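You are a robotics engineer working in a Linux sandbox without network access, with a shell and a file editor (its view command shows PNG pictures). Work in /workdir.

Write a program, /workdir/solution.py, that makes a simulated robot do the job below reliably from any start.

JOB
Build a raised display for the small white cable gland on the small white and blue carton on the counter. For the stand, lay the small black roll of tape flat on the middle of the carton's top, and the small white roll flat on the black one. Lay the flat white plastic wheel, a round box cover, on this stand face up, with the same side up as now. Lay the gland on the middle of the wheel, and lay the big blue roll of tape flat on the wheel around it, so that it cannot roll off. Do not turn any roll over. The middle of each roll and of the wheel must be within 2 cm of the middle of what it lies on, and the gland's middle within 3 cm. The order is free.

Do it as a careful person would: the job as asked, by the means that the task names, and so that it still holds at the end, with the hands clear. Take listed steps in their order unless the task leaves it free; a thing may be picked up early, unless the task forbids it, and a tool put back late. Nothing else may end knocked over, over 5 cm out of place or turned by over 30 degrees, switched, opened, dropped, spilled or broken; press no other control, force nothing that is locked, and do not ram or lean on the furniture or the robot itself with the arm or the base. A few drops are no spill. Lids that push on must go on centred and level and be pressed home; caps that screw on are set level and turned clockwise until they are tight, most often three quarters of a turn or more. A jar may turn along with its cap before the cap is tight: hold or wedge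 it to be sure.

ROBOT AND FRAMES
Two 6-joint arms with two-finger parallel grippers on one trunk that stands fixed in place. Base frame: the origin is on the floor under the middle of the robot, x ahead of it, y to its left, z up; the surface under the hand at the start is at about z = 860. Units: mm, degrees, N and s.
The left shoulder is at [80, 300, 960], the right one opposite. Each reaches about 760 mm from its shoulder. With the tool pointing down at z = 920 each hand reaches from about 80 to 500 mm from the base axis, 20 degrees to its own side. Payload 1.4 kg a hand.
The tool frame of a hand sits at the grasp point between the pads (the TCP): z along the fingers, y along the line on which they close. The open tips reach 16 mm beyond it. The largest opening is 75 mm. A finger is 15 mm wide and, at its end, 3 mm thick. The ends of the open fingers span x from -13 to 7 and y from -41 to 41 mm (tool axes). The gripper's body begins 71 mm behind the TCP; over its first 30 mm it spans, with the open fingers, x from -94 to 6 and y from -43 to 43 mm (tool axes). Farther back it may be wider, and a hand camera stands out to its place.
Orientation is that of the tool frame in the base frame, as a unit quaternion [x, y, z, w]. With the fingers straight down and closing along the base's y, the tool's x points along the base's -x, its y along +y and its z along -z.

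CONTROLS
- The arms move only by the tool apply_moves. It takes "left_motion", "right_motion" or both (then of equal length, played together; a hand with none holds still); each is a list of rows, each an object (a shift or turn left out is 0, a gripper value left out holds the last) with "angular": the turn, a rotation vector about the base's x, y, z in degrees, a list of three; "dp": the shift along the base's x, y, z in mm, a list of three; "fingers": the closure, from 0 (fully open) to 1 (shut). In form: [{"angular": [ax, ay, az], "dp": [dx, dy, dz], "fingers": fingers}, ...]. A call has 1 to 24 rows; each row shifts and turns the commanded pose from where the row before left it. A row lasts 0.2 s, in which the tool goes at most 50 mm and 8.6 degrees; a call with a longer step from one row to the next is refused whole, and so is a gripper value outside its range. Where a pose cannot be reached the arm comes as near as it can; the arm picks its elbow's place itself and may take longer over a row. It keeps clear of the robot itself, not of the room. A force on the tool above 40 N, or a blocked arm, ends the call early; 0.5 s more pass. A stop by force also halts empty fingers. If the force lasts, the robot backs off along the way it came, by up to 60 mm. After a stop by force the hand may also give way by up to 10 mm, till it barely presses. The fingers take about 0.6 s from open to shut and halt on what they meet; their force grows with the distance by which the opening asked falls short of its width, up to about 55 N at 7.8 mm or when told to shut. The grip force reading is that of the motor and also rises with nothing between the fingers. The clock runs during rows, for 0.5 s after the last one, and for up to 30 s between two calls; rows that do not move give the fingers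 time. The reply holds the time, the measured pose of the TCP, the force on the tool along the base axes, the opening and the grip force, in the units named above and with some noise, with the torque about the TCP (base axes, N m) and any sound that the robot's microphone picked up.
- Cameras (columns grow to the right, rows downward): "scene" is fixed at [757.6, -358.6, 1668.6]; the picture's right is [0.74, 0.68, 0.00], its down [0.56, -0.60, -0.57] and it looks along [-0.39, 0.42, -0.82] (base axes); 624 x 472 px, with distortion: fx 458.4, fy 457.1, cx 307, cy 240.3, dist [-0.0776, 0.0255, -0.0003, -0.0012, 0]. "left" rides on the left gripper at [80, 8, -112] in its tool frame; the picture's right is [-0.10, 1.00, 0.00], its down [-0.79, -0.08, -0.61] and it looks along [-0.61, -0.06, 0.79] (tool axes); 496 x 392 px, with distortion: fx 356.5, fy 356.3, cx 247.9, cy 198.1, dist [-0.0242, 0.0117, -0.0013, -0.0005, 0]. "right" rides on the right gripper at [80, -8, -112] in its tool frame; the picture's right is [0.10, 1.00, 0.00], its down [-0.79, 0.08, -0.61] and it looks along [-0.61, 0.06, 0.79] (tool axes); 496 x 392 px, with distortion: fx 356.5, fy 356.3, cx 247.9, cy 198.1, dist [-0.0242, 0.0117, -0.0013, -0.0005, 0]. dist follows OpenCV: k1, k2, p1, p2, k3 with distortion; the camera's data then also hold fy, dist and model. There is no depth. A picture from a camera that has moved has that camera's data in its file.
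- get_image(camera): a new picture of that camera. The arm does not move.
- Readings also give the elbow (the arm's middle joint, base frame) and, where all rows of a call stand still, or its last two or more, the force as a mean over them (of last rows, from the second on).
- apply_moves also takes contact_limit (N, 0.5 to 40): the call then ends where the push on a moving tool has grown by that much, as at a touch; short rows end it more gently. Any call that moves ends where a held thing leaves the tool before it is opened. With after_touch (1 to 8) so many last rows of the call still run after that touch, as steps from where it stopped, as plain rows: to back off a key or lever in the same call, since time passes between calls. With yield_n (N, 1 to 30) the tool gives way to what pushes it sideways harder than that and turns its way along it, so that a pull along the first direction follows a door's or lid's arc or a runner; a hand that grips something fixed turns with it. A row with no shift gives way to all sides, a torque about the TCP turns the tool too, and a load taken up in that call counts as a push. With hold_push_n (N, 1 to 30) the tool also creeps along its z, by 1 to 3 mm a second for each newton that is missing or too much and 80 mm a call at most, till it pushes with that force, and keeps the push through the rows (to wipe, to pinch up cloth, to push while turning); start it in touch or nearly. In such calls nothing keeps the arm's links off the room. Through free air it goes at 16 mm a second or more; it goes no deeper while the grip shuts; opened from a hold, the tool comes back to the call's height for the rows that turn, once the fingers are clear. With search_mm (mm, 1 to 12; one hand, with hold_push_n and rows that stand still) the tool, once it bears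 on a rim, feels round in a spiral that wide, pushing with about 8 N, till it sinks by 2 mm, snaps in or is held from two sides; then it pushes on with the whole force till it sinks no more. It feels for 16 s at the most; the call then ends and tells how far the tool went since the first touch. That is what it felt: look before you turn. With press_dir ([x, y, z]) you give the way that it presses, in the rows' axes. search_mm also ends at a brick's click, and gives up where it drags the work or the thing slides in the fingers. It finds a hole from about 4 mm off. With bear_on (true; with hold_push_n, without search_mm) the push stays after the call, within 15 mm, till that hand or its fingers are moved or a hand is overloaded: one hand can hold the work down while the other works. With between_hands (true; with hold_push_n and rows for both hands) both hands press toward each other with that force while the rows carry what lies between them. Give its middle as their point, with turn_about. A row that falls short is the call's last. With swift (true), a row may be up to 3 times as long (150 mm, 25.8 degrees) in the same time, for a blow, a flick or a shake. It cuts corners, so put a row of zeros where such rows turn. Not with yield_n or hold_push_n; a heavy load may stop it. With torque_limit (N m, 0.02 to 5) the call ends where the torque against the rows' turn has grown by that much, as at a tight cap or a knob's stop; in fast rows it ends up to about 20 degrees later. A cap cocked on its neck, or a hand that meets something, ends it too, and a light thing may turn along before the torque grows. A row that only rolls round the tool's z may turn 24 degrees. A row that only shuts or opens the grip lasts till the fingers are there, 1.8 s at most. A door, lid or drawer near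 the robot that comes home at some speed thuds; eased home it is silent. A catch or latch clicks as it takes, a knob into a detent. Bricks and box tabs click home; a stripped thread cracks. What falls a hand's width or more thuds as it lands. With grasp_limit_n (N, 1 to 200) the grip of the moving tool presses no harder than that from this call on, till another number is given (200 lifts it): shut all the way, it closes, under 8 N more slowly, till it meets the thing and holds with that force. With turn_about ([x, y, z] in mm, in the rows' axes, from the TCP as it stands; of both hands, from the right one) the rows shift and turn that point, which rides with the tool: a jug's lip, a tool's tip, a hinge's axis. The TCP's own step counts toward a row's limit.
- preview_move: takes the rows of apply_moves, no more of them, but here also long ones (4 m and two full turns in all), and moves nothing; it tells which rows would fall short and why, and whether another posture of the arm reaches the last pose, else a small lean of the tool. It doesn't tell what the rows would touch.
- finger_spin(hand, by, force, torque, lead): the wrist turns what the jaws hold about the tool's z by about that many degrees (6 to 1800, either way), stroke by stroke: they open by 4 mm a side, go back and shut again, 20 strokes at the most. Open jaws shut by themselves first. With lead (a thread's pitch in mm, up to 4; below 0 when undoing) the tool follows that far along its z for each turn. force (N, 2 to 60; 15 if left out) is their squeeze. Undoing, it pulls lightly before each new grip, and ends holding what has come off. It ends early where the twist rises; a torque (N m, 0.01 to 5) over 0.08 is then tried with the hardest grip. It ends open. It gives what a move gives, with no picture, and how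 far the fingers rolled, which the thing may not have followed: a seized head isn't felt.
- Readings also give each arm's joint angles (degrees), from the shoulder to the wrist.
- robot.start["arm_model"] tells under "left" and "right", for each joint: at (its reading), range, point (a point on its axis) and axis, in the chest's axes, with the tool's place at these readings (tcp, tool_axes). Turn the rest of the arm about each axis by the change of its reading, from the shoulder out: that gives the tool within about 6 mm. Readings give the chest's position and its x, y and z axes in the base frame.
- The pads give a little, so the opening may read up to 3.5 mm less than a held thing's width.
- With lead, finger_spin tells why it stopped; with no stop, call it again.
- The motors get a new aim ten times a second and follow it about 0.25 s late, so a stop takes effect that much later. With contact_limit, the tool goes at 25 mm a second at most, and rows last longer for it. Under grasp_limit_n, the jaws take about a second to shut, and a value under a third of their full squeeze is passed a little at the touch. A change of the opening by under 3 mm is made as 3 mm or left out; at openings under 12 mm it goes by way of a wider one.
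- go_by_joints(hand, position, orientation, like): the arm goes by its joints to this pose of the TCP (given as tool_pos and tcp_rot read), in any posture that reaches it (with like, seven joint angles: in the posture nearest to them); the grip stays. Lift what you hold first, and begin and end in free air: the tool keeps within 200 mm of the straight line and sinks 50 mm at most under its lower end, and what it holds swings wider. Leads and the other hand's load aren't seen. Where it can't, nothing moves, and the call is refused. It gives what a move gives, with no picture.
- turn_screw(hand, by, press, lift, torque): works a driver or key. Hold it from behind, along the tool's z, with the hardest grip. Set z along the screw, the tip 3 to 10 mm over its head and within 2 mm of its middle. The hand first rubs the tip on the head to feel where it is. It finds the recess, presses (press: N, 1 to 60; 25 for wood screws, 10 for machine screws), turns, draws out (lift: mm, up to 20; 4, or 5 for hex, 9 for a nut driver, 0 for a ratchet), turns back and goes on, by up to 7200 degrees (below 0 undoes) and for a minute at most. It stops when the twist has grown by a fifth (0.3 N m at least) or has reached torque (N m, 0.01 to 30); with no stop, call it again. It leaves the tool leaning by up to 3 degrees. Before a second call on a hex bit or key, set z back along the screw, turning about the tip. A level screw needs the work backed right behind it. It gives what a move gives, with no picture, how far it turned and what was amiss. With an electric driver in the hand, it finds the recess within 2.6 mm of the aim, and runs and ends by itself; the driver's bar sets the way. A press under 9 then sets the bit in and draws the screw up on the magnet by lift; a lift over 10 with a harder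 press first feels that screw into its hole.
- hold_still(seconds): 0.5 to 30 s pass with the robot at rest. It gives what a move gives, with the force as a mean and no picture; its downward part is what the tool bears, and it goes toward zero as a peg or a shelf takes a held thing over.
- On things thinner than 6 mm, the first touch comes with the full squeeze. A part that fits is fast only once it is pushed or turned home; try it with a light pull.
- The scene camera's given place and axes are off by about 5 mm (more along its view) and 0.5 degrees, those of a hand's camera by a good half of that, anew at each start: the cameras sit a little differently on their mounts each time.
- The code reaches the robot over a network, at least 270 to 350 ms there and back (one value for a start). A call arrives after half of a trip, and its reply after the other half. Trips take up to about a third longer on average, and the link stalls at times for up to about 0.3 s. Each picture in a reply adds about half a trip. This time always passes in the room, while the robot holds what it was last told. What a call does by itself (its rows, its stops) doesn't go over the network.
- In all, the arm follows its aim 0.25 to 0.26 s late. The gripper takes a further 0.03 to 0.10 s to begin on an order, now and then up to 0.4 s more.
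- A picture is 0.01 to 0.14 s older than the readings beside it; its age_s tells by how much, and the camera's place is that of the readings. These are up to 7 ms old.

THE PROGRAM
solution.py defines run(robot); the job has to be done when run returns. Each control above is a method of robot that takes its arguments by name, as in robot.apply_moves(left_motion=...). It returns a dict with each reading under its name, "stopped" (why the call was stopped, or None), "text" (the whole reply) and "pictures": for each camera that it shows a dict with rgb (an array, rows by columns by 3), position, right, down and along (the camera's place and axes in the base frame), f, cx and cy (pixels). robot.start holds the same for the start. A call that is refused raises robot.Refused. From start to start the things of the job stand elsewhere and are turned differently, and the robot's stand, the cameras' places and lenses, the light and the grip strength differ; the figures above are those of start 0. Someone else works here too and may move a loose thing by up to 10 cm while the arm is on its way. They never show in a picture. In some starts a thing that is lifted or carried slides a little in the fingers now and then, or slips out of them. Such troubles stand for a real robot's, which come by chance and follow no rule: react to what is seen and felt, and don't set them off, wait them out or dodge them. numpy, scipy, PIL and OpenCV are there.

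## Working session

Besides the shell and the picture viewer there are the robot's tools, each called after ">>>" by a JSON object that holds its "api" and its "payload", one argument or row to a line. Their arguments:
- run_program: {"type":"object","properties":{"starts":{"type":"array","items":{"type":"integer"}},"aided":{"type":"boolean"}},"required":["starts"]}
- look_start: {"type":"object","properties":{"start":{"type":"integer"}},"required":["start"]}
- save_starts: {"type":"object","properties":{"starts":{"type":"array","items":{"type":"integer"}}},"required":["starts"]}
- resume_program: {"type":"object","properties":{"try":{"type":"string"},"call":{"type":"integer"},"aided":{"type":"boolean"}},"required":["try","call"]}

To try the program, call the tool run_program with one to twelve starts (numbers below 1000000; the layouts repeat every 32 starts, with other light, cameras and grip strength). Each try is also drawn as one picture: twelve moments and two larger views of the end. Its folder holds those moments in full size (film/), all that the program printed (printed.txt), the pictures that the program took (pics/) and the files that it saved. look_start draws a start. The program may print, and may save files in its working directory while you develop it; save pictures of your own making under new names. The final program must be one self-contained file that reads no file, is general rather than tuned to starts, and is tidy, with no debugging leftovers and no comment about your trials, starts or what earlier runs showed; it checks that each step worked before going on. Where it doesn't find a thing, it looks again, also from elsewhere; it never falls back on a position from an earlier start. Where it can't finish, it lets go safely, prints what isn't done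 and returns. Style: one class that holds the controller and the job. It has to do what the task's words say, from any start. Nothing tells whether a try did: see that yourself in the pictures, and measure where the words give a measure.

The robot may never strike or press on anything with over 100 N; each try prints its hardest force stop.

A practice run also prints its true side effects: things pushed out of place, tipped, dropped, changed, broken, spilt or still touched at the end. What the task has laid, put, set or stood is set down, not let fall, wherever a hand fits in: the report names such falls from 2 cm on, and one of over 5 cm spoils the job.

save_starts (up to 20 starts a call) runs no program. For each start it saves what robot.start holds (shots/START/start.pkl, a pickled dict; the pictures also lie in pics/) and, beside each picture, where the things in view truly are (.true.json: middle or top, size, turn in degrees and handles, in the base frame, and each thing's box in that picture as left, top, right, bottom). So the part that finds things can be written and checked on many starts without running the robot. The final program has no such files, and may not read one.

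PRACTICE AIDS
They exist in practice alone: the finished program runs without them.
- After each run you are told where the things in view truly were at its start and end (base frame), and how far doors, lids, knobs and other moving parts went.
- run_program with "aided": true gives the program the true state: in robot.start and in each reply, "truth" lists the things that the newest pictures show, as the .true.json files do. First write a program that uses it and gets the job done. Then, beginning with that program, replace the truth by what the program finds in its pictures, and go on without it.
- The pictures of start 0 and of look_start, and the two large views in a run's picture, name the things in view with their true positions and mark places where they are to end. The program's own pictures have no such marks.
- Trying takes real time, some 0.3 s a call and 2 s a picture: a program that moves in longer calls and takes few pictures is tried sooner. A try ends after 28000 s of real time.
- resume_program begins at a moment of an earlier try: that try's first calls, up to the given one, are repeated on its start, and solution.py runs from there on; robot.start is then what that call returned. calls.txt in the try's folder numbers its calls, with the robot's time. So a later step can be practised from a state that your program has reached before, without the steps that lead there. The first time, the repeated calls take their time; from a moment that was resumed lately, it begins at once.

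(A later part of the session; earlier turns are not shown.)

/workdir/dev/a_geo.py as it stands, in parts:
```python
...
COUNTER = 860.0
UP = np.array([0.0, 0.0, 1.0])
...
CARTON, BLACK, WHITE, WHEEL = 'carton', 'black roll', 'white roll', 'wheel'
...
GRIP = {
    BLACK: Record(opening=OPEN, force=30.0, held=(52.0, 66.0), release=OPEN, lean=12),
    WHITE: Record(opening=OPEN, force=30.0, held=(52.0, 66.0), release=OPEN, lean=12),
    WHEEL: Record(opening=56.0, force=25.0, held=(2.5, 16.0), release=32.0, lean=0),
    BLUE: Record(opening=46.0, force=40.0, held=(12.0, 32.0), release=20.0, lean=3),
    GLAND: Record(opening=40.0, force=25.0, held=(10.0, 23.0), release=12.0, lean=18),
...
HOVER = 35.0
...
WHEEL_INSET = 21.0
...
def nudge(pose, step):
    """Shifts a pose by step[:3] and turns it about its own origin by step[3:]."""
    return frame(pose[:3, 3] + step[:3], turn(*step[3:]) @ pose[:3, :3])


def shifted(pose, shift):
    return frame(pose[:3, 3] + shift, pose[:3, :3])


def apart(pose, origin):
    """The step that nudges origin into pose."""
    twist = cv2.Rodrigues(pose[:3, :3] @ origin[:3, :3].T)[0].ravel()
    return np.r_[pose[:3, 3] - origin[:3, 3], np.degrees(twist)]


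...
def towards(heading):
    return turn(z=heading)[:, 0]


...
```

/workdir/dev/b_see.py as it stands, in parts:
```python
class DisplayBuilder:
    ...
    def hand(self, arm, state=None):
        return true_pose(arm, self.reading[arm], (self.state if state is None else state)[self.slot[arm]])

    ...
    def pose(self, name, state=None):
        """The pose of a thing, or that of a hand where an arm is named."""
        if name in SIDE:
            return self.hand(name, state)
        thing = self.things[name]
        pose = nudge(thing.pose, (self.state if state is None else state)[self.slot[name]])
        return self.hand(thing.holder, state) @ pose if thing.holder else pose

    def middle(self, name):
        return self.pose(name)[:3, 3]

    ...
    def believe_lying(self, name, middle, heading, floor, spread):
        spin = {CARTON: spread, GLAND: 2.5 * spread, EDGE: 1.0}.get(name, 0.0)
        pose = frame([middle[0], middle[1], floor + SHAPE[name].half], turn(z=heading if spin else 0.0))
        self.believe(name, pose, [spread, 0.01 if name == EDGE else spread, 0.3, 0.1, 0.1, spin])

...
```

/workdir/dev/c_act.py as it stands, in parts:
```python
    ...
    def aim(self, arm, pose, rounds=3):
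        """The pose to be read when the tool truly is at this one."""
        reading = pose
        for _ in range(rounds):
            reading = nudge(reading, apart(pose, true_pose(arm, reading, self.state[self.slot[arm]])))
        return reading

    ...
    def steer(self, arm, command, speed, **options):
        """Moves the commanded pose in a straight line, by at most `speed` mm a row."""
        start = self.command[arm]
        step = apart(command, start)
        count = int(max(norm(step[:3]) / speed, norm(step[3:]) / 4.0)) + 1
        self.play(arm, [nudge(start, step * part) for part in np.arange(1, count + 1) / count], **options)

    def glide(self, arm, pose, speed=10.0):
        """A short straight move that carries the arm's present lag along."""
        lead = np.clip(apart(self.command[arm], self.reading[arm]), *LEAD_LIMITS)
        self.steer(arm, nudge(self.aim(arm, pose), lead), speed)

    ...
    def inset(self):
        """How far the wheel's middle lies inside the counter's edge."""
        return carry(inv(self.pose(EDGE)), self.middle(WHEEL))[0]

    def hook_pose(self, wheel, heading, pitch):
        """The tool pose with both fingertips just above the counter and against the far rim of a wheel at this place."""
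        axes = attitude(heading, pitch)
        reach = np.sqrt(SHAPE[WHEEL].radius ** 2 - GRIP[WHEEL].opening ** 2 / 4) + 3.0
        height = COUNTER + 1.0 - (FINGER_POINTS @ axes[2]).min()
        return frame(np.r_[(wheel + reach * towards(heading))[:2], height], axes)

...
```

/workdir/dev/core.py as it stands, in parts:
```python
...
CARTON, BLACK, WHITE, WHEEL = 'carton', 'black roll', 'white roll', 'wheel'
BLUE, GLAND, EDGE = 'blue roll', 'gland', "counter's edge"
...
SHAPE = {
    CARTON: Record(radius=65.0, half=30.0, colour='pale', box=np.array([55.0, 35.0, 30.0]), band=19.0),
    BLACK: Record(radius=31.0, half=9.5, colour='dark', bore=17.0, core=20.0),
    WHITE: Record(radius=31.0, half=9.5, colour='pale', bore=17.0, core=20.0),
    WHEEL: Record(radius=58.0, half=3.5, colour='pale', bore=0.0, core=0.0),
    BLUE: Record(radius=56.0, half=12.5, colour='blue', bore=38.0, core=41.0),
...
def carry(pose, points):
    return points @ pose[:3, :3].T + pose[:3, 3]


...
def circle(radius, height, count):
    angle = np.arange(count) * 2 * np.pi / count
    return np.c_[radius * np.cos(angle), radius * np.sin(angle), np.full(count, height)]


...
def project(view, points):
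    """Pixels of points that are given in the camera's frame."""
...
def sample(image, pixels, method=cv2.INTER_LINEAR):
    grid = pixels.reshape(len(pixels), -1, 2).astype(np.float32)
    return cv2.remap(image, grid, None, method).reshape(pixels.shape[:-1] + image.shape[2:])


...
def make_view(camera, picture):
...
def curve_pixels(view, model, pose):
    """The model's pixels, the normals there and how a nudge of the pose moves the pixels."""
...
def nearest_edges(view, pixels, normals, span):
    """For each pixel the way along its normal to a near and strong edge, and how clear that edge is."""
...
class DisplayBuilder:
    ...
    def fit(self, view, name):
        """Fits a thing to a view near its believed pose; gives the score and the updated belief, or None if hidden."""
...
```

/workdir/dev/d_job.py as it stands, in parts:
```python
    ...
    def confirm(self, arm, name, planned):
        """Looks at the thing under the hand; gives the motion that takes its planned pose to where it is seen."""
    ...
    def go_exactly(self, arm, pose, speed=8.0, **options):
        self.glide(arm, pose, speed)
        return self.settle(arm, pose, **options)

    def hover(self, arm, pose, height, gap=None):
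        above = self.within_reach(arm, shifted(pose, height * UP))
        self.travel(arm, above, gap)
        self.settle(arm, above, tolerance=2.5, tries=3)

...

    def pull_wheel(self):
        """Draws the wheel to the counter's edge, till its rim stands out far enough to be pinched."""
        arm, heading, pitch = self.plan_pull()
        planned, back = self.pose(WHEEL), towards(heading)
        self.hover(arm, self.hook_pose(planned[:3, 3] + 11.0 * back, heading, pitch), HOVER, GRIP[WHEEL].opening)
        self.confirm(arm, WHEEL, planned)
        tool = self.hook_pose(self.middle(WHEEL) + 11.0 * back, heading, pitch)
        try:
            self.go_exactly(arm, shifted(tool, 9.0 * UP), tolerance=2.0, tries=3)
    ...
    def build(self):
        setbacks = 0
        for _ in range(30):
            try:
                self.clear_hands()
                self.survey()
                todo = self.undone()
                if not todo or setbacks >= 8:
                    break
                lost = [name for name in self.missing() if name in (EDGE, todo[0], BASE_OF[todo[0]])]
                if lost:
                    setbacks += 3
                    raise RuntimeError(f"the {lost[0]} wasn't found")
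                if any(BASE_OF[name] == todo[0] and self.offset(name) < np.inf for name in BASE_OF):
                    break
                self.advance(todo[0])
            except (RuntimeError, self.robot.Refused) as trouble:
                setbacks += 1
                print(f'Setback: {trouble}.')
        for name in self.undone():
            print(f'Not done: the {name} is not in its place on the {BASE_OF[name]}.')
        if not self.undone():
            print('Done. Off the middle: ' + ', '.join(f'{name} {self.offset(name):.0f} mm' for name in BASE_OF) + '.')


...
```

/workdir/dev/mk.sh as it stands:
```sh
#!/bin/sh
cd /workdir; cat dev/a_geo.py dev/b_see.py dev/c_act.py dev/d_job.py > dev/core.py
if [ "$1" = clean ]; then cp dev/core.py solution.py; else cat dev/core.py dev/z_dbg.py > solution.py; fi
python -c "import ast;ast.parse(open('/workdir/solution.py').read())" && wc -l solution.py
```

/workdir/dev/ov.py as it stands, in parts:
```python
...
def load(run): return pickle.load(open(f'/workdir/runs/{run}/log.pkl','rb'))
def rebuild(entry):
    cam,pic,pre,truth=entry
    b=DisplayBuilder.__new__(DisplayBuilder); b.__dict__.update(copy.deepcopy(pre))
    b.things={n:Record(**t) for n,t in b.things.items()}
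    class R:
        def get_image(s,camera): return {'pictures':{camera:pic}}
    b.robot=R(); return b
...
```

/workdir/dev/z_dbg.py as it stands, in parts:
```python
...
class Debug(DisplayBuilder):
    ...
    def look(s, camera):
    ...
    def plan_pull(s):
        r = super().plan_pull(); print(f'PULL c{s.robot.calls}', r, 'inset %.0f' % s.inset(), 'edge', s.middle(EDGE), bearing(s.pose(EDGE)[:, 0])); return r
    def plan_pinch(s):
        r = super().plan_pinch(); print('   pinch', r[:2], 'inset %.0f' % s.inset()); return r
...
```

```bash
cd /workdir; cat > dev/ed.py <<'E'
def sub(f,a,b):
    f='/workdir/dev/'+f; s=open(f).read(); assert s.count(a)==1,(f,a[:60],s.count(a)); open(f,'w').write(s.replace(a,b))
def method(f,name,new):
    """replace a whole method"""
    import re
    f='/workdir/dev/'+f; s=open(f).read()
    m=re.search(r'^    def %s\(.*?(?=^    def |^    # -----|^def |\Z)'%name,s,re.S|re.M); assert m,name
    tail=re.search(r'\n*$',m.group(0)).group(0)
    open(f,'w').write(s[:m.start()]+(new.strip('\n')+tail if new.strip() else '')+s[m.end():])
E
cd dev; python - <<'E'
from ed import *
method('d_job.py','pull_wheel','''
    def drag(self, arm, tool, heading, pitch):
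        """Slides the fingertips lightly over the counter from this pose, stroke by stroke, with the wheel before them."""
        back, hook = towards(heading), self.hook_pose(np.zeros(3), heading, pitch)[:3, 3]
        self.glide(arm, shifted(tool, -3.0 * UP), 4.0)
        lead = apart(self.command[arm], self.aim(arm, tool))
        for _ in range(16):
            left = (self.inset() - WHEEL_INSET) / back[0]
            if left < 2.0:
                return
            lead[2] = max(lead[2] - np.clip(self.hand(arm)[2, 3] - tool[2, 3] - 1.0, 0.0, 3.0), -14.0)
            self.steer(arm, nudge(self.aim(arm, tool), lead), 4.0)
            tool = shifted(tool, -back * min(0.8 * left + 1.0, 30.0))
            self.steer(arm, nudge(self.aim(arm, tool), lead), 4.0)
            hooked = self.hand(arm)[:3, 3] - hook
            pushed = min((hooked - self.middle(WHEEL)) @ back, 0.0)
            self.believe_lying(WHEEL, self.middle(WHEEL) + pushed * back, 0.0, COUNTER, 4.0)
            if WHEEL not in self.look(arm).seen and WHEEL not in self.look('scene').seen:
                raise RuntimeError("the wheel wasn't seen at the fingers")
            if (hooked - self.middle(WHEEL)) @ back < -8.0 or norm(apart(tool, self.hand(arm))[:2]) > 30.0:
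                break
        raise RuntimeError("the wheel didn't follow the fingers")

    def pull_wheel(self):
        """Draws the wheel to the counter's edge, till its rim stands out far enough to be pinched."""
        arm, heading, pitch = self.plan_pull()
        planned, back = self.pose(WHEEL), towards(heading)
        self.hover(arm, self.hook_pose(planned[:3, 3] + 11.0 * back, heading, pitch), HOVER, GRIP[WHEEL].opening)
        self.confirm(arm, WHEEL, planned)
        tool = self.hook_pose(self.middle(WHEEL) + 11.0 * back, heading, pitch)
        try:
            self.go_exactly(arm, shifted(tool, 9.0 * UP), tolerance=2.0, tries=3)
            self.drag(arm, tool, heading, pitch)
        finally:
            eased = shifted(self.hand(arm), 12.0 * back)
            self.steer(arm, self.aim(arm, eased), 6.0)
            self.steer(arm, self.aim(arm, shifted(eased, 50.0 * UP)), 8.0)
            self.believe_lying(WHEEL, self.middle(WHEEL), 0.0, COUNTER, 2.5)
        self.look(arm)
''')
sub('z_dbg.py','''    def plan_pinch(s):''','''    def steer(s, arm, command, speed, **k):
        super().steer(arm, command, speed, **k)
        if s.dragging: print('       drag', s.hand(arm)[:3, 3], 'lead', apart(s.command[arm], s.reading[arm])[:3], 'inset %.0f' % s.inset())
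    dragging = False
    def drag(s, *a):
        s.dragging = True
        try: super().drag(*a)
        finally: s.dragging = False
    def plan_pinch(s):''')
sub('d_job.py','for _ in range(30):','for _ in range(24):')
E
cd ..; dev/mk.sh
```

```text
1370 solution.py
```

>>> {"api": "run_program", "payload": {
  "starts": [2],
  "aided": true
}}

```text
start 2: the program ran to its end; ended at 788 s after 373 calls; force stops 0; side effects: none; picture: runs/011_start2/film.png
truly, at the start (base frame, mm): insulating tape middle [474.0, 46.0, 869.0], turned -146.0 degrees; network plug box middle [581.0, 24.0, 890.0], turned -85.0 degrees; insulating tape middle [455.0, 187.0, 869.0], turned 12.0 degrees; white junction box cover middle [420.0, -120.0, 863.0], turned -90.0 degrees; cable gland middle [568.0, 200.0, 870.0], turned -91.0 degrees; masking tape middle [581.0, -168.0, 872.0], turned -153.0 degrees; gland nut middle [538.0, 201.0, 868.0], turned -91.0 degrees; remote control middle [555.0, -406.0, 871.0], turned -92.0 degrees; remote all views button middle [580.0, -407.0, 882.0], slid to -0.0 (shut 0.0, open 2.0); remote power button middle [610.0, -397.0, 882.0], slid to -0.0 (shut 0.0, open 2.0); remote view button middle [610.0, -419.0, 882.0], slid to -0.0 (shut 0.0, open 2.0); left cupboard left door middle [372.0, 343.0, 448.0], turned to 0.0 degrees (shut 0.0, open 95.0)
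truly, at the end (base frame, mm): insulating tape middle [583.0, 18.0, 929.0], turned -145.0 degrees; network plug box middle [581.0, 23.0, 890.0], turned -85.0 degrees; insulating tape middle [585.0, 20.0, 948.0], turned 16.0 degrees; white junction box cover middle [616.0, 113.0, 899.0], turned 14.0 degrees; cable gland middle [552.0, 205.0, 870.0], turned -88.0 degrees; masking tape middle [639.0, 211.0, 872.0], turned -91.0 degrees; remote forward button middle [499.0, -417.0, 882.0], slid to -0.0 (shut 0.0, open 1.0); remote play button middle [499.0, -404.0, 882.0], slid to -0.0 (shut 0.0, open 1.0); remote plus button middle [512.0, -417.0, 882.0], slid to -0.0 (shut 0.0, open 1.0); remote zero button middle [512.0, -404.0, 882.0], slid to -0.0 (shut 0.0, open 1.0); remote nine button middle [525.0, -418.0, 882.0], slid to -0.0 (shut 0.0, open 1.0); remote eight button middle [525.0, -405.0, 882.0], slid to -0.0 (shut 0.0, open 1.0); remote six button middle [538.0, -418.0, 882.0], slid to -0.0 (shut 0.0, open 1.0); remote five button middle [538.0, -405.0, 882.0], slid to -0.0 (shut 0.0, open 1.0); remote three button middle [551.0, -419.0, 882.0], slid to -0.0 (shut 0.0, open 1.0); remote two button middle [551.0, -406.0, 882.0], slid to -0.0 (shut 0.0, open 1.0)
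truly, parts that move: remote all views button slides from 0 (shut) to 2 (open) mm: -0 at the start, -0 to -0 on the way, -0 at the end; remote power button slides from 0 (shut) to 2 (open) mm: -0 at the start, -0 to -0 on the way, -0 at the end; remote view button slides from 0 (shut) to 2 (open) mm: -0 at the start, -0 to -0 on the way, -0 at the end; left cupboard left door turns from 0 (shut) to 95 (open) degrees: 0 at the start, 0 to 0 on the way, 0 at the end; remote forward button slides from 0 (shut) to 1 (open) mm: -0 at the start, -0 to -0 on the way, -0 at the end; remote play button slides from 0 (shut) to 1 (open) mm: -0 at the start, -0 to -0 on the way, -0 at the end; remote rewind button slides from 0 (shut) to 1 (open) mm: -0 at the start, -0 to -0 on the way, -0 at the end; remote plus button slides from 0 (shut) to 1 (open) mm: -0 at the start, -0 to -0 on the way, -0 at the end
 0.6s
  #82 c306 s ed+.98/1.0 bu+.77/.8(-1,-2,1) bk-.48/.4 ca+.45/.9(-3,-2,-0) wt+.68/1.0(-2,-3,1) gl+.59/1.0(-2,-2,-0) 0.6s
   obst [([732, 75], [8, 125, 25]), ([853, 38], [46, 112, 46]), ([553, -398], [37, 77, 37])]
  #83 c308 l bu+.80/.9(-1,-2,1) bk-.51/.3 ca+.71/.8(-3,-2,-0) wt+.76/.5(-2,-3,1) gl+.52/.8(-1,-2,0) 0.8s
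  #84 c310 l bu+.79/.6(-1,-2,1) bk-.47/.4 ca+.63/.7(-3,-2,-0) wt+.68/1.0(-2,-3,1) gl+.53/.7(-2,-2,0) 0.7s
  #85 c312 l bu+.82/.6(-1,-2,1) ca-.40/.3 wt+.72/.5(-2,-2,1) 0.6s
  #86 c314 l bu+.80/.8(-1,-2,1) gl+.60/1.0(-2,-2,0) 0.5s
  #87 c316 l bu+.64/.5(-1,-2,1) ca-.41/.3 gl+.56/.7(-2,-2,0) 0.6s
  #88 c318 l bu+.82/.8(-1,-2,1) 0.4s
  #89 c320 l bk-.35/.4 ca+.70/.8(-3,-2,-0) wt+.76/.9(-2,-2,1) 0.6s
  #90 c322 l ed-.75/.5 ca+.66/.7(-3,-2,-0) 0.5s
  #91 c324 l bk-.43/.4 ca+.65/.3(-3,-2,-0) wt+.76/1.0(-2,-2,1) 0.6s
  #92 c328 r bk-.51/.3 ca+.86/.6(-3,-2,-0) wt+.69/.6(-2,-3,1) 0.6s
  #93 c330 r ed-.77/.2 bu-.00/.3 bk+.56/.4(-2,-1,0) ca+.72/.6(-3,-2,-0) wt+.79/.9(-2,-3,1) 1.7s
  #94 c332 r ca+.70/.2(-3,-2,-0) 1.6s
  #95 c334 r gl-.25/1.0 1.4s
  #96 c336 r gl-.51/.4 1.5s
  #97 c338 r 1.4s
Setback: the wheel wasn't found.
  #98 c340 s ed+.98/1.0 bu+.77/.8(-1,-2,1) bk+.60/.4(-2,-1,0) ca+.46/.9(-3,-2,-0) wt+.69/1.0(-2,-3,1) gl+.39/1.0(-191,-58,-0) 1.9s
   obst [([730, 75], [125, 8, 25]), ([853, 38], [46, 112, 46]), ([553, -397], [38, 76, 38])]
  #99 c342 l bu+.79/.9(-1,-2,1) bk-.54/.3 ca+.70/.8(-3,-2,-0) wt+.77/.5(-2,-3,1) 0.7s
  #100 c344 l ed-.62/.2 bu+.77/.6(-2,-2,1) bk-.48/.4 ca+.63/.7(-3,-2,-0) wt+.70/1.0(-3,-2,1) gl+.36/.7(-4,-2,-0) 2.1s
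  #101 c346 l bu+.80/.6(-2,-2,1) ca-.33/.3 wt+.73/.5(-3,-2,1) 0.6s
  #102 c348 l bu+.78/.8(-2,-2,0) gl+.55/1.0(-3,-2,-0) 0.6s
  #103 c350 l bu+.69/.5(-2,-2,0) ca-.45/.4 gl+.51/.7(-3,-2,-0) 0.7s
  #104 c352 l bu+.82/.8(-2,-2,0) 0.5s
  #105 c354 l bk-.36/.4 ca+.71/.9(-3,-2,-0) wt+.75/.9(-3,-2,1) 0.7s
  #106 c356 l ed-.72/.5 bk-.46/.2 ca+.68/.7(-3,-2,-0) wt+.73/.3(-3,-2,1) 0.7s
  #107 c358 l bk-.43/.4 ca+.64/.3(-3,-2,-0) wt+.79/1.0(-3,-2,1) 0.6s
  #108 c362 r bk-.51/.3 ca+.85/.6(-3,-2,-0) wt+.70/.7(-3,-2,1) 0.6s
  #109 c364 r ed-.74/.2 bu-.00/.3 bk+.63/.4(-3,-0,0) ca+.72/.6(-3,-2,-0) wt+.80/.9(-3,-2,1) gl+.41/.8(-2,-1,-0) 0.8s
  #110 c366 r ca+.70/.2(-3,-2,-0) 0.5s
  #111 c368 r 0.4s
  #112 c370 r 0.4s
  #113 c372 r 0.4s
Not done: the wheel is not in its place on the white roll.
Not done: the blue roll is not in its place on the wheel.
Not done: the gland is not in its place on the wheel.
end t788 calls 373 cpu 89
```

```bash
cd /workdir; awk '/PULL/{c++} c>=1' runs/011_start2/printed.txt | cut -c1-190 | head -110
```

```text
PULL c86 ('right', 0, 80) inset 79 edge [335.5   0.  860. ] -0.09380704976077775
     settle z913 [1.2 1.1 4. ] n2 [-0.4 -0.1 -1.2  0.   0.2  0.1] lead[-1.5 -0.7 -4. ]
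  #21 c90 r bu+.87/.5(-4,-2,1) wh+.89/.4(-5,-2,0) 0.2s
     settle z887 [-0.9 -0.8 -2.1] n2 [-0.5  0.4  1.3  0.   0.   0. ] lead[ 0.8  0.4 -0.8]
       drag [ 481.1 -121.3  880.7] lead [-0.9 -0.2 -6.9] inset 79
       drag [ 481.6 -121.3  878.4] lead [-1.4 -0.3 -6.5] inset 79
       drag [ 471.7 -119.8  878.7] lead [-21.7  -1.6  -7.7] inset 79
  #22 c97 r bu+.85/.3(-4,-2,1) wh+.95/.5(-6,-2,0) 0.2s
       drag [ 472.3 -120.4  879.2] lead [-22.3  -0.9  -8.7] inset 79
       drag [ 442.6 -119.8  879.2] lead [-22.8  -1.5  -8.7] inset 79
  #23 c100 r wh+.94/.6(-6,-2,0) 0.2s
       drag [ 442.7 -120.   879.3] lead [-22.7  -1.4  -9.3] inset 53
       drag [ 417.9 -118.3  879.4] lead [-24.8  -3.   -9.6] inset 53
  #24 c103 r wh+.95/.6(-6,-2,0) 0.2s
       drag [ 417.8 -118.4  879.4] lead [-24.5  -3.  -10.2] inset 28
       drag [ 410.5 -118.3  879.6] lead [-24.2  -3.1 -10.4] inset 28
  #25 c106 r wh+.95/.6(-7,-3,1) 0.2s
  #26 c109 r bu+.82/.4(-3,-2,1) wh+.94/.4(-4,-2,0) 0.3s
  #27 c112 s ed+.97/.9 bu+.85/1.0(-3,-2,1) bk-.40/.5 ca+.62/.9(-3,-1,-0) wt+.68/1.0(-2,-2,1) wh+.85/1.0(-4,-2,0) gl+.77/1.0(-6,-1,-1) 0.4s
   obst [([730, 76], [124, 8, 25]), ([853, 41], [46, 113, 46]), ([556, -394], [38, 77, 38])]
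   pinch (np.float64(6.750133929703251), 'right') inset 20
PICK c113 t218 wheel right at [ 355.7 -117.6  863.4] h0 p30
     settle z923 [-0.2  0.7  4.1] n1 [-0.2  1.   0.7  0.5 -0.1  0.2] lead[ 0.4 -1.7 -4. ]
  #28 c117 r ed-.62/.2 bk-.28/.6 ca+.78/.9(-3,-2,-0) wt+.65/1.0(-2,-2,1) wh+.63/.8(-4,-1,1) 0.8s
     settle z878 [-0.9  0.5 -0.5] n0 [-0.9  0.5 -0.5 -0.4  0.3  0.1] lead[ 1.3 -2.3 -3.5]
  #29 c119 r ca+.74/.9(-3,-2,-0) wt+.69/1.0(-3,-2,1) wh+.58/.7(-4,-1,1) 0.6s
     settle z878 [-0.1 -2.5 -0.6] n3 [0.6 0.4 0.9 0.4 0.2 0.1] lead[1.4 2.1 1.2]
     gap 6.3 grip [ 3.2  0.  52.7]
     settle z993 [1.  0.9 2.2] n0 [ 1.   0.9  2.2 -0.   0.7 -0.2] lead[-1.2 -1.  -2.3]
  #30 c128 r bk+.70/.3(-2,-2,0) ca+.64/.5(-3,-2,-0) wt+.79/1.0(-2,-2,1) wh+.80/.5(-8,-14,1) 0.5s
  #31 c129 s ed+.98/.8 bu+.88/.7(-3,-2,1) bk-.11/.2 ca+.56/.6(-3,-2,-0) wh-.38/.9 gl+.77/1.0(-6,-1,-1) 0.4s
     load 6.3 [-1.3 -0.1  1.6 -1.6  0.  -0.4] sd [1.3 0.5 1.9 0.2 3.6 0.3]
     settle z972 [-3.8 -0.3 -3.7] n1 [-0.5  0.2  0.2 -0.  -0.5  0.1] lead[ 2.2 -1.2  0.3]
  #32 c132 r bk+.68/.3(-3,-2,0) ca+.71/.6(-3,-2,-0) wt+.52/.8(-2,-2,1) wh+.81/.5(-5,-14,1) 0.5s
     load 6.3 [-1.8 -0.2  2.7 -1.8  0.  -0.3] sd [1.4 0.5 2.3 0.2 4.7 0.3]
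     settle z966 [ 0.1  0.8 -1. ] n0 [ 0.1  0.8 -1.  -0.1  0.3  0.3] lead[ 2.  -2.   1.3]
     settle z960 [0.5 0.1 1.5] n2 [ 0.6 -0.1  1.4  0.  -0.6 -0.1] lead[ 1.5 -1.8 -3.2]
RELEASE c136 wheel at [583.2  18.9 962.8] h76 p-1
  #33 c141 r bk+.66/.4(-3,-3,0) ca+.73/.6(-3,-3,-0) wh+.81/.6(-3,-4,1) 0.3s
  #34 c144 s ed+.98/1.0 bu+.85/1.0(-4,-4,1) ca+.60/.5(-3,-3,-0) wh+.77/1.0(-4,-3,1) gl+.76/1.0(-5,-2,-1) 0.3s
   obst [([730, 75], [125, 8, 25]), ([853, 38], [46, 112, 46]), ([554, -396], [37, 76, 37])]
PICK c144 t285 blue roll right at [ 577.4 -171.5  872.6] h14 p42
     settle z916 [1.1 0.7 7.3] n1 [-0.2  0.1  2.   0.  -0.5  0.1] lead[-0.6 -0.5 -7.6]
  #35 c148 r bu+.87/.8(-4,-3,1) bk+.90/.5(-3,-3,0) ca+.79/.4(-3,-3,-0) wt+.57/.3(-3,-3,1) 0.4s
     settle z904 [ 0.1 -0.5  0.4] n0 [ 0.1 -0.5  0.4 -0.1  0.1 -0.2] lead[-0.8  0.1 -7.9]
     settle z881 [ 0.4 -0.9  0.5] n0 [ 0.4 -0.9  0.5 -0.1  0.4 -0.2] lead[-1.2  1.  -8.3]
     gap 17.8 grip [  6.  -46.1   5.6]
     settle z1016 [-1.3 -2.9 -3.6] n3 [ 0.3  0.2  8.5  0.4 -0.7  0.2] lead[0.6 2.8 4.7]
  #36 c157 r bu-.36/.6 wh+.76/.3(-3,-2,1) gl-.59/.3 0.4s
  #37 c158 s ed+.98/.7 bu+.74/.7(-2,-2,2) ca+.59/.4(-3,-3,-0) wh+.58/.7(-3,-2,1) gl+.76/1.0(-5,-2,-1) 0.3s
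     load 17.8 [-3.1 -0.4  3.4 -0.1  0.4  0.2] sd [1.9 0.9 1.2 1.9 0.5 1.7]
     settle z997 [-0.2  0.4 -8.8] n3 [-0.2  0.7  0.9 -0.  -0.3  0.1] lead[ 1.6  1.8 19.1]
  #38 c163 r bu-.37/.6 wh-.41/.3 gl+.51/.9(-5,-2,-1) 0.4s
  #39 c164 r bu+.59/.6(-9,-7,-3) wh-.45/.3 gl+.51/.9(-5,-2,-1) 0.4s
     load 17.8 [ 4.7  1.5  0.2 -1.7  9.9  2.1] sd [0.8 0.5 1.1 4.  0.6 3. ]
     settle z993 [0.5 1.  2.4] n4 [-0.2  0.4  1.7  0.2 -0.1  0.2] lead[ 1.5 -0.6 11.2]
     settle z987 [0.9 1.4 7. ] n2 [ 5.4  3.4  8.1  1.8 -3.   0.2] lead[ -3.3  -3.4 -13.1]
RELEASE c172 blue roll at [590.7  34.4 986. ] h40 p29
  #40 c176 r bu-.00/.3 0.1s
  #41 c179 s ed+.98/1.0 bu+.75/.8(-2,-2,1) ca-.31/.4 wh-.08/.4 gl-.36/1.0 2.0s
   obst [([732, 75], [8, 125, 25]), ([853, 38], [46, 112, 46]), ([554, -396], [37, 77, 37])]
  #42 c181 l bu+.78/.9(-1,-2,1) bk-.30/.3 ca+.68/.6(-3,-2,-0) wh-.13/.3 gl+.49/1.0(3,-3,-1) 0.6s
PICK c182 t364 blue roll left at [638.2 208.8 872.6] h-9 p45
     settle z917 [-3.9  2.4  2.2] n2 [ 2.5 -0.3  0.9 -0.3 -0.6  0.1] lead[-0.8 -2.6 -5.4]
  #43 c187 l bu+.84/.8(-1,-2,1) 0.2s
     settle z905 [ 1.7 -0.2  4.3] n1 [ 0.1 -0.6  0.1  0.  -0.  -0. ] lead[-2.1 -2.  -8.7]
     settle z882 [ 4.1 -1.7 10.5] n6 [ 2.3 -0.3 10.6  0.  -0.8 -0. ] lead[-14.2   1.8 -20.7]
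Setback: the fingers didn't get round the blue roll.
  #44 c203 s ed+.98/1.0 bu+.77/.8(-1,-2,1) ca-.33/.4 wh-.18/1.0 gl+.53/1.0(3,-3,-1) 0.5s
   obst [([730, 75], [125, 8, 25]), ([852, 38], [46, 112, 46]), ([553, -396], [38, 76, 38])]
  #45 c206 l bu+.78/.4(-1,-2,1) bk-.32/.2 ca+.67/.8(-3,-2,-0) wh-.24/.9 0.8s
  #46 c208 l bu+.79/.9(-1,-2,1) ca+.69/.8(-3,-2,-0) wh-.21/.6 gl+.51/.8(3,-3,-1) 0.9s
  #47 c210 l ed-.61/.2 bu+.78/.6(-1,-2,1) bk-.21/.4 ca+.62/.8(-3,-2,-0) wh-.24/.9 gl+.52/.8(2,-3,-1) 0.9s
  #48 c212 l bu+.82/.6(-1,-2,1) ca-.36/.3 wh-.29/.6 0.7s
  #49 c214 l bu+.79/.8(-1,-2,1) wh-.13/.9 gl+.55/1.0(2,-3,-1) 0.6s
  #50 c216 l bu+.64/.6(-1,-2,1) ca-.45/.3 wh-.13/.5 gl+.56/.8(2,-3,-1) 0.7s
  #51 c218 l bu+.82/.8(-1,-2,1) wh-.20/1.0 0.5s
  #52 c220 l bk-.30/.3 ca+.70/.8(-3,-2,-0) wh-.23/.9 0.8s
  #53 c222 l ed-.76/.5 ca+.68/.7(-3,-2,-0) wh-.15/.8 0.6s
  #54 c224 l ca+.65/.3(-3,-2,-0) wh-.14/.9 0.7s
  #55 c228 r bk+.68/.3(-2,2,0) ca+.84/.6(-3,-2,-0) wh-.23/1.0 0.7s
  #56 c230 r bu-.00/.3 bk-.49/.3 ca+.72/.6(-3,-2,-0) wh-.17/.9 gl-.29/1.0 2.3s
  #57 c232 r ca+.62/.2(-3,-2,-0) wh-.15/1.0 gl-.19/.8 1.9s
  #58 c234 r wh-.19/.9 gl-.20/.9 1.8s
  #59 c236 r wh-.13/.8 gl-.28/.5 1.9s
  #60 c238 r wh-.20/1.0 1.6s
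Setback: the wheel wasn't found.
  #61 c240 s ed+.98/1.0 bu+.77/.8(-1,-2,1) bk-.38/.5 ca+.48/.9(-3,-3,-0) wt+.74/.9(-3,-5,1) gl+.36/1.0(-191,-60,-1) 2.2s
   obst [([730, 73], [8, 125, 25]), ([852, 37], [46, 113, 46]), ([554, -398], [37, 77, 37])]
  #62 c242 l bu+.80/.9(-1,-2,1) bk+.75/.6(-2,1,0) ca+.69/.8(-2,-3,-0) wt+.73/.5(-2,-4,0) 0.7s
  #63 c244 l ed-.58/.2 bu+.72/.6(-1,-2,1) bk+.72/1.0(-2,1,0) ca+.62/.8(-3,-3,-0) gl+.31/.7(-3,-1,-0) 2.3s
  #64 c246 l bu+.81/.6(-1,-2,1) bk+.74/.5(-3,1,1) ca-.31/.3 0.5s
  #65 c248 l bu+.79/.8(-1,-2,1) gl+.59/1.0(-2,-1,-0) 0.6s
  #66 c250 l bu+.67/.6(-1,-2,1) ca-.44/.4 gl+.55/.7(-2,-1,-0) 0.6s
  #67 c252 l bu+.83/.8(-1,-2,1) 0.4s
  #68 c254 l bk+.79/1.0(-3,0,1) ca+.66/.9(-3,-3,-0) wt+.75/.9(-2,-3,1) 0.7s
  #69 c256 l ed-.74/.5 bk+.64/.3(-3,0,1) ca+.69/.7(-3,-3,-0) wt+.68/.9(-2,-3,1) 0.6s
  #70 c258 l bk+.80/.9(-3,0,1) ca-.55/.3 wt+.74/.8(-2,-3,1) 0.7s
  #71 c262 r bu-.15/.4 bk+.75/.8(-2,-0,0) ca+.82/.6(-3,-3,-0) wt+.78/1.0(-2,-3,1) 0.7s
  #72 c264 r bu-.00/.3 bk+.66/.9(-2,0,0) ca+.72/.5(-3,-2,-0) wt+.71/1.0(-2,-3,1) gl+.38/.8(-1,-7,-0) 0.8s
  #73 c266 r ca+.66/.2(-3,-2,-0) wt+.87/.6(-2,-3,0) 0.5s
  #74 c268 r wt+.74/.4(-2,-3,0) 0.4s
  #75 c270 r wt+.73/1.0(-2,-3,0) 0.4s
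  #76 c272 r 0.3s
PICK c273 t570 white roll right at [ 600.6 -106.   869.5] h20 p45
     settle z915 [-3.5 -1.7  1. ] n1 [-0.9  0.   0.8 -0.1 -0.1 -0.1] lead[ 3.6  1.1 -1.5]
  #77 c277 r bk+.93/.3(-2,0,0) ca+.75/.2(-3,-2,-0) wt+.78/1.0(-3,-3,1) 0.5s
     settle z897 [5.2 1.1 6.6] n2 [ 0.4  0.8 -0.2  0.1  0.   0.2] lead[-3.5 -1.4 -8.4]
     settle z880 [-2.6 -0.8 -0.1] n1 [-0.5  0.2 -0.7  0.   0.  -0.1] lead[-1.2 -1.2 -7.4]
     gap 59.4 grip [ 2.1  0.  10.6]
```

View /workdir/runs/011_start2/film.png

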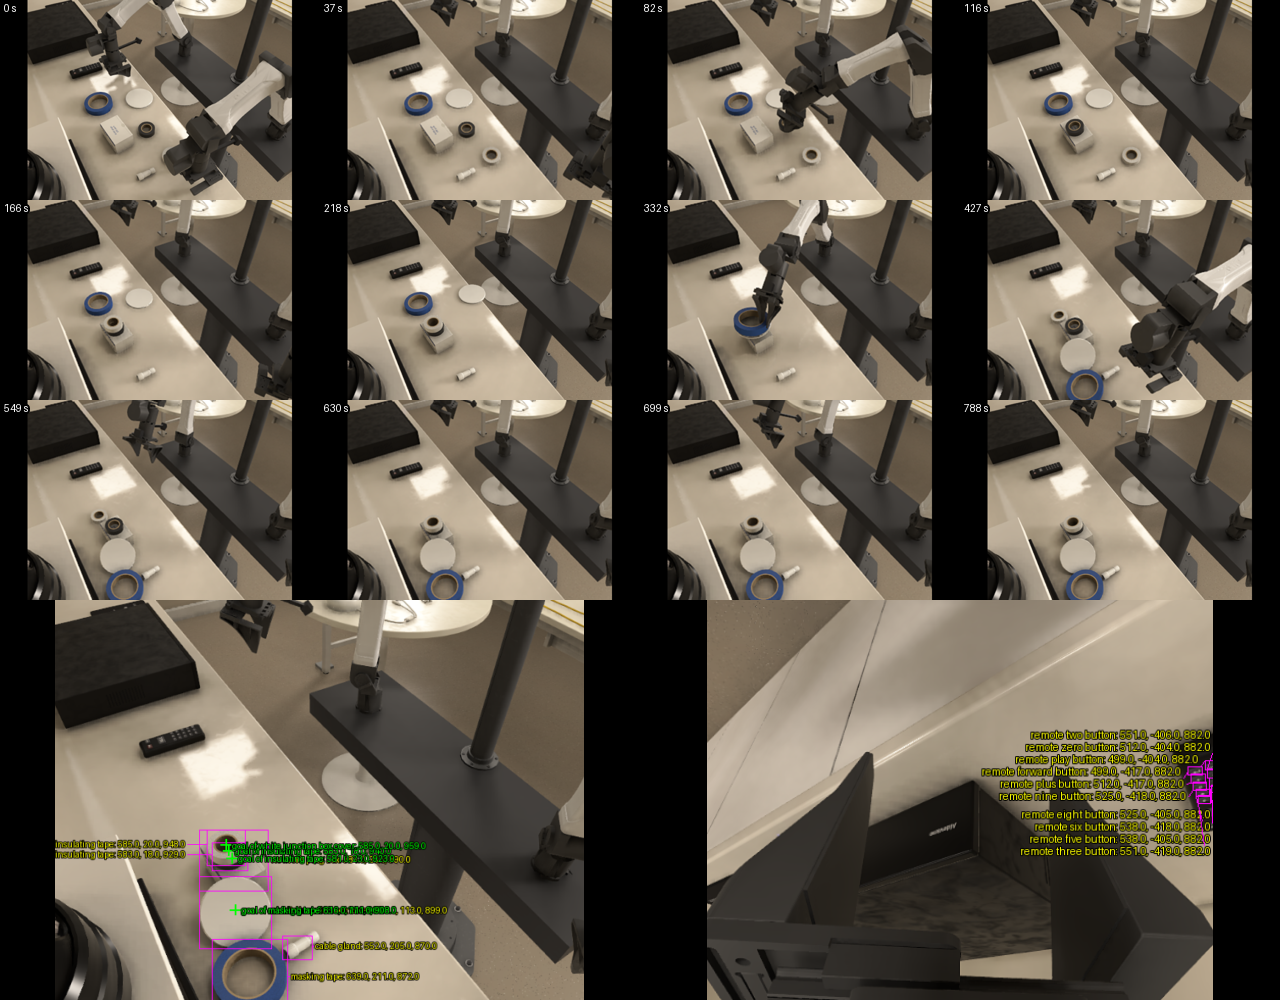

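```bash
cd /workdir; python dev/ov.py 011_start2 35 36 37 39; python - <<'E'
import sys; sys.path.insert(0,'/workdir/dev')
from ov import *
L=load('011_start2')
for i in range(35,42):
    print(i,L[i][0],[ (t['name'][:8],t['centre'],{k:v for k,v in t.items() if k not in('name','centre','box','size')}) for t in L[i][3] if t['name'] in('masking tape','white junction box cover')])
E
```

```text
35 right [('white ju', [588.0, 33.0, 961.0], {'yaw': -15.0, 'tilt': 0, 'foot_top_z': [958.0, 965.0]}), ('masking ', [581.0, -168.0, 872.0], {'yaw': -153.0, 'tilt': 0, 'foot_top_z': [860.0, 885.0]})]
36 right [('white ju', [588.0, 33.0, 961.0], {'yaw': -15.0, 'tilt': 0, 'foot_top_z': [958.0, 965.0]}), ('masking ', [588.0, 34.0, 1015.0], {'yaw': -125.0, 'tilt': 1, 'foot_top_z': [1001.0, 1029.0]})]
37 scene [('white ju', [588.0, 33.0, 961.0], {'yaw': -15.0, 'tilt': 0, 'foot_top_z': [958.0, 965.0]}), ('masking ', [588.0, 34.0, 1015.0], {'yaw': -125.0, 'tilt': 1, 'foot_top_z': [1001.0, 1029.0]})]
38 right [('white ju', [588.0, 33.0, 961.0], {'yaw': -15.0, 'tilt': 0, 'foot_top_z': [958.0, 965.0]}), ('masking ', [587.0, 35.0, 987.0], {'yaw': -125.0, 'tilt': 1, 'foot_top_z': [974.0, 1001.0]})]
39 right [('white ju', [588.0, 33.0, 961.0], {'yaw': -15.0, 'tilt': 0, 'foot_top_z': [958.0, 965.0]}), ('masking ', [587.0, 35.0, 988.0], {'yaw': -125.0, 'tilt': 1, 'foot_top_z': [974.0, 1001.0]})]
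40 right [('white ju', [617.0, 111.0, 899.0], {'yaw': 11.0, 'tilt': 40, 'foot_top_z': [847.0, 952.0]}), ('masking ', [639.0, 211.0, 872.0], {'yaw': -91.0, 'tilt': 0, 'foot_top_z': [860.0, 885.0]})]
41 scene [('white ju', [617.0, 111.0, 899.0], {'yaw': 11.0, 'tilt': 40, 'foot_top_z': [847.0, 952.0]}), ('masking ', [639.0, 211.0, 872.0], {'yaw': -91.0, 'tilt': 0, 'foot_top_z': [860.0, 885.0]})]
```

View /workdir/viz/ov.png

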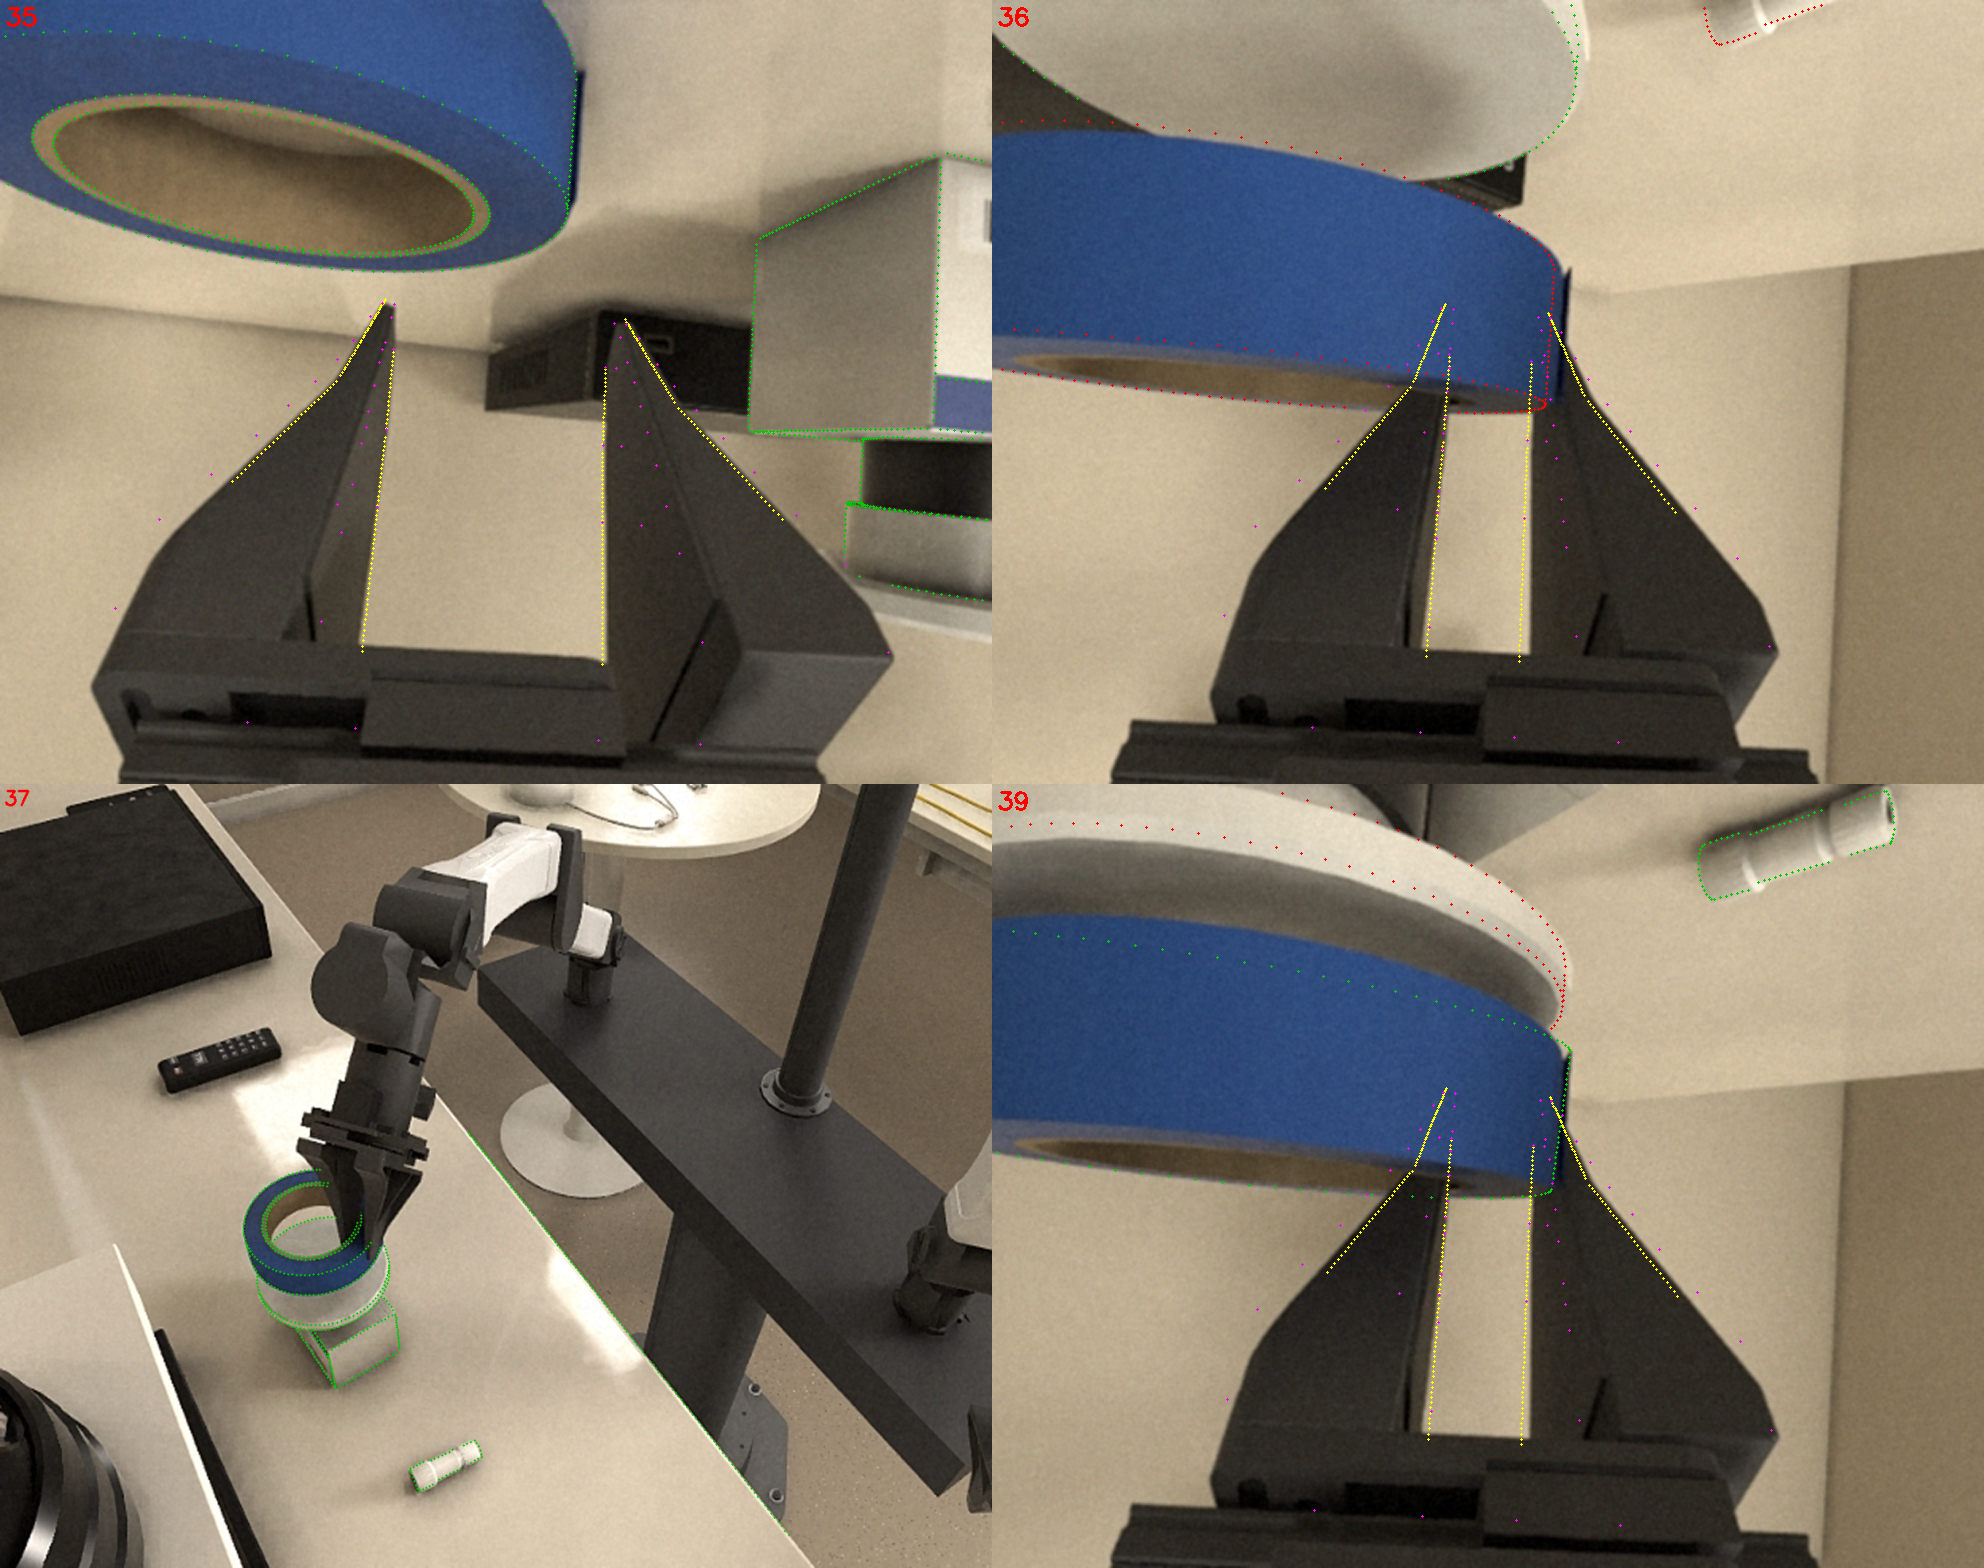

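```bash
cd /workdir; cat > dev/dbgfit.py <<'E'
import sys; sys.path.insert(0,'/workdir/dev')
from ov import *
import core
L=load(sys.argv[1]);name={'bu':BLUE,'wh':WHEEL,'gl':GLAND,'bk':BLACK,'wt':WHITE,'ca':CARTON}[sys.argv[2]];ims=[]
al=core.align
def align2(view,model,pose,step,mean,cover,spans):
    r=al(view,model,pose,step,mean,cover,spans);print('     align',step,'->',r[0],'sup %.2f'%r[2],'surprise %.1f'%((r[0]-mean)@np.linalg.solve(cover,r[0]-mean)));global last;last=(model,pose,r[0]);return r
core.align=align2
for a in sys.argv[3:]:
    i=int(a);b=rebuild(L[i]);v=make_view(L[i][0],L[i][1]);print(i,'sd',np.sqrt(np.diag(b.cover)[b.slot[name]]))
    f=b.fit(v,name);print(' score %.2f'%f.score,f.state[b.slot[name]])
    model,pose,step=last;P=nudge(pose,step);S=2
    im=cv2.resize(L[i][1]['rgb'][...,::-1].copy(),None,fx=S,fy=S,interpolation=cv2.INTER_CUBIC)
    px,n,_=curve_pixels(v,model,P);w,c=nearest_edges(v,px,n,3.)
    for p,ww,cc in zip(px,w,c): cv2.circle(im,(int((p[0]+.5)*S),int((p[1]+.5)*S)),2,(0,255,0) if cc>.5 and abs(ww)<2 else (0,255,255) if cc>.5 else (0,0,255),-1)
    fp=project(v,carry(P,model.faces));col=sample(v.colours[SHAPE[name].colour],fp)
    for p,cc in zip(fp,col): cv2.drawMarker(im,(int((p[0]+.5)*S),int((p[1]+.5)*S)),(255,255,255) if cc>.5 else (255,0,255),0,7)
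    print(' colour',col.mean());ims.append(cv2.resize(im,(992,784),interpolation=cv2.INTER_AREA))
if len(ims)%2 and len(ims)>1: ims.append(ims[0]*0)
cv2.imwrite('/workdir/viz/ov.png',ims[0] if len(ims)==1 else np.vstack([np.hstack(ims[i:i+2]) for i in range(0,len(ims),2)]))
E
python dev/dbgfit.py 011_start2 bu 36 38
```

```text
36 sd [2.8 1.1 2.8 2.4 3.6 2.4]
     align [ 2.   1.2 -2.8  1.1  0.1  0.4] -> [ 1.7  0.6  1.   0.2  0.1 -0.1] sup 0.75 surprise 2.4
     align [ 2.4 -4.  -2.8  6.9  0.7  2.9] -> [ 2.3 -4.3 -4.8  6.9  0.6  3.3] sup 0.60 surprise 12.3
     align [ 2.3 -2.1 -2.4  8.8  0.7  0.6] -> [ 1.6 -1.4 -0.5  7.4  0.7  0.8] sup 0.65 surprise 6.1
     align [ 2.4 -3.8 -3.1  3.3  0.4  2.6] -> [ 2.4 -3.8 -4.3  4.2  0.4  2.4] sup 0.54 surprise 8.9
     align [0. 0. 0. 0. 0. 0.] -> [ 0.1  0.   0.1 -0.1 -0.1 -0. ] sup 0.91 surprise 2.4
 score 0.36 [-0.9  1.5  0.4  0.   0.1 -0.1]
 colour 0.31428573
38 sd [2.8 0.9 2.3 2.3 3.  2.2]
     align [ 1.8 -0.3 -1.8 -0.3 -0.   0.2] -> [ 2.1  0.1 -3.2 -0.3  0.3 -0.3] sup 0.85 surprise 7.2
     align [ 1.7 -3.8 -2.3  4.5  0.4  0.3] -> [ 2.6 -4.1 -1.8  4.   0.6  0.6] sup 0.59 surprise 13.9
     align [ 2.   1.2 -1.1  1.1 -0.1 -1.6] -> [ 2.4  0.8 -1.1  0.5  0.2 -0.3] sup 0.63 surprise 7.2
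     align [ 1.7 -2.6 -1.7  8.2  0.7  0.7] -> [ 2.3 -1.8 -1.7  7.   0.9  0.6] sup 0.64 surprise 13.1
     align [0. 0. 0. 0. 0. 0.] -> [ 0.3 -0.  -0.1  0.  -0.2  0. ] sup 0.90 surprise 7.4
 score 0.37 [-1.1  1.1  0.8 -0.1  0.1 -0.1]
 colour 0.33283547
```

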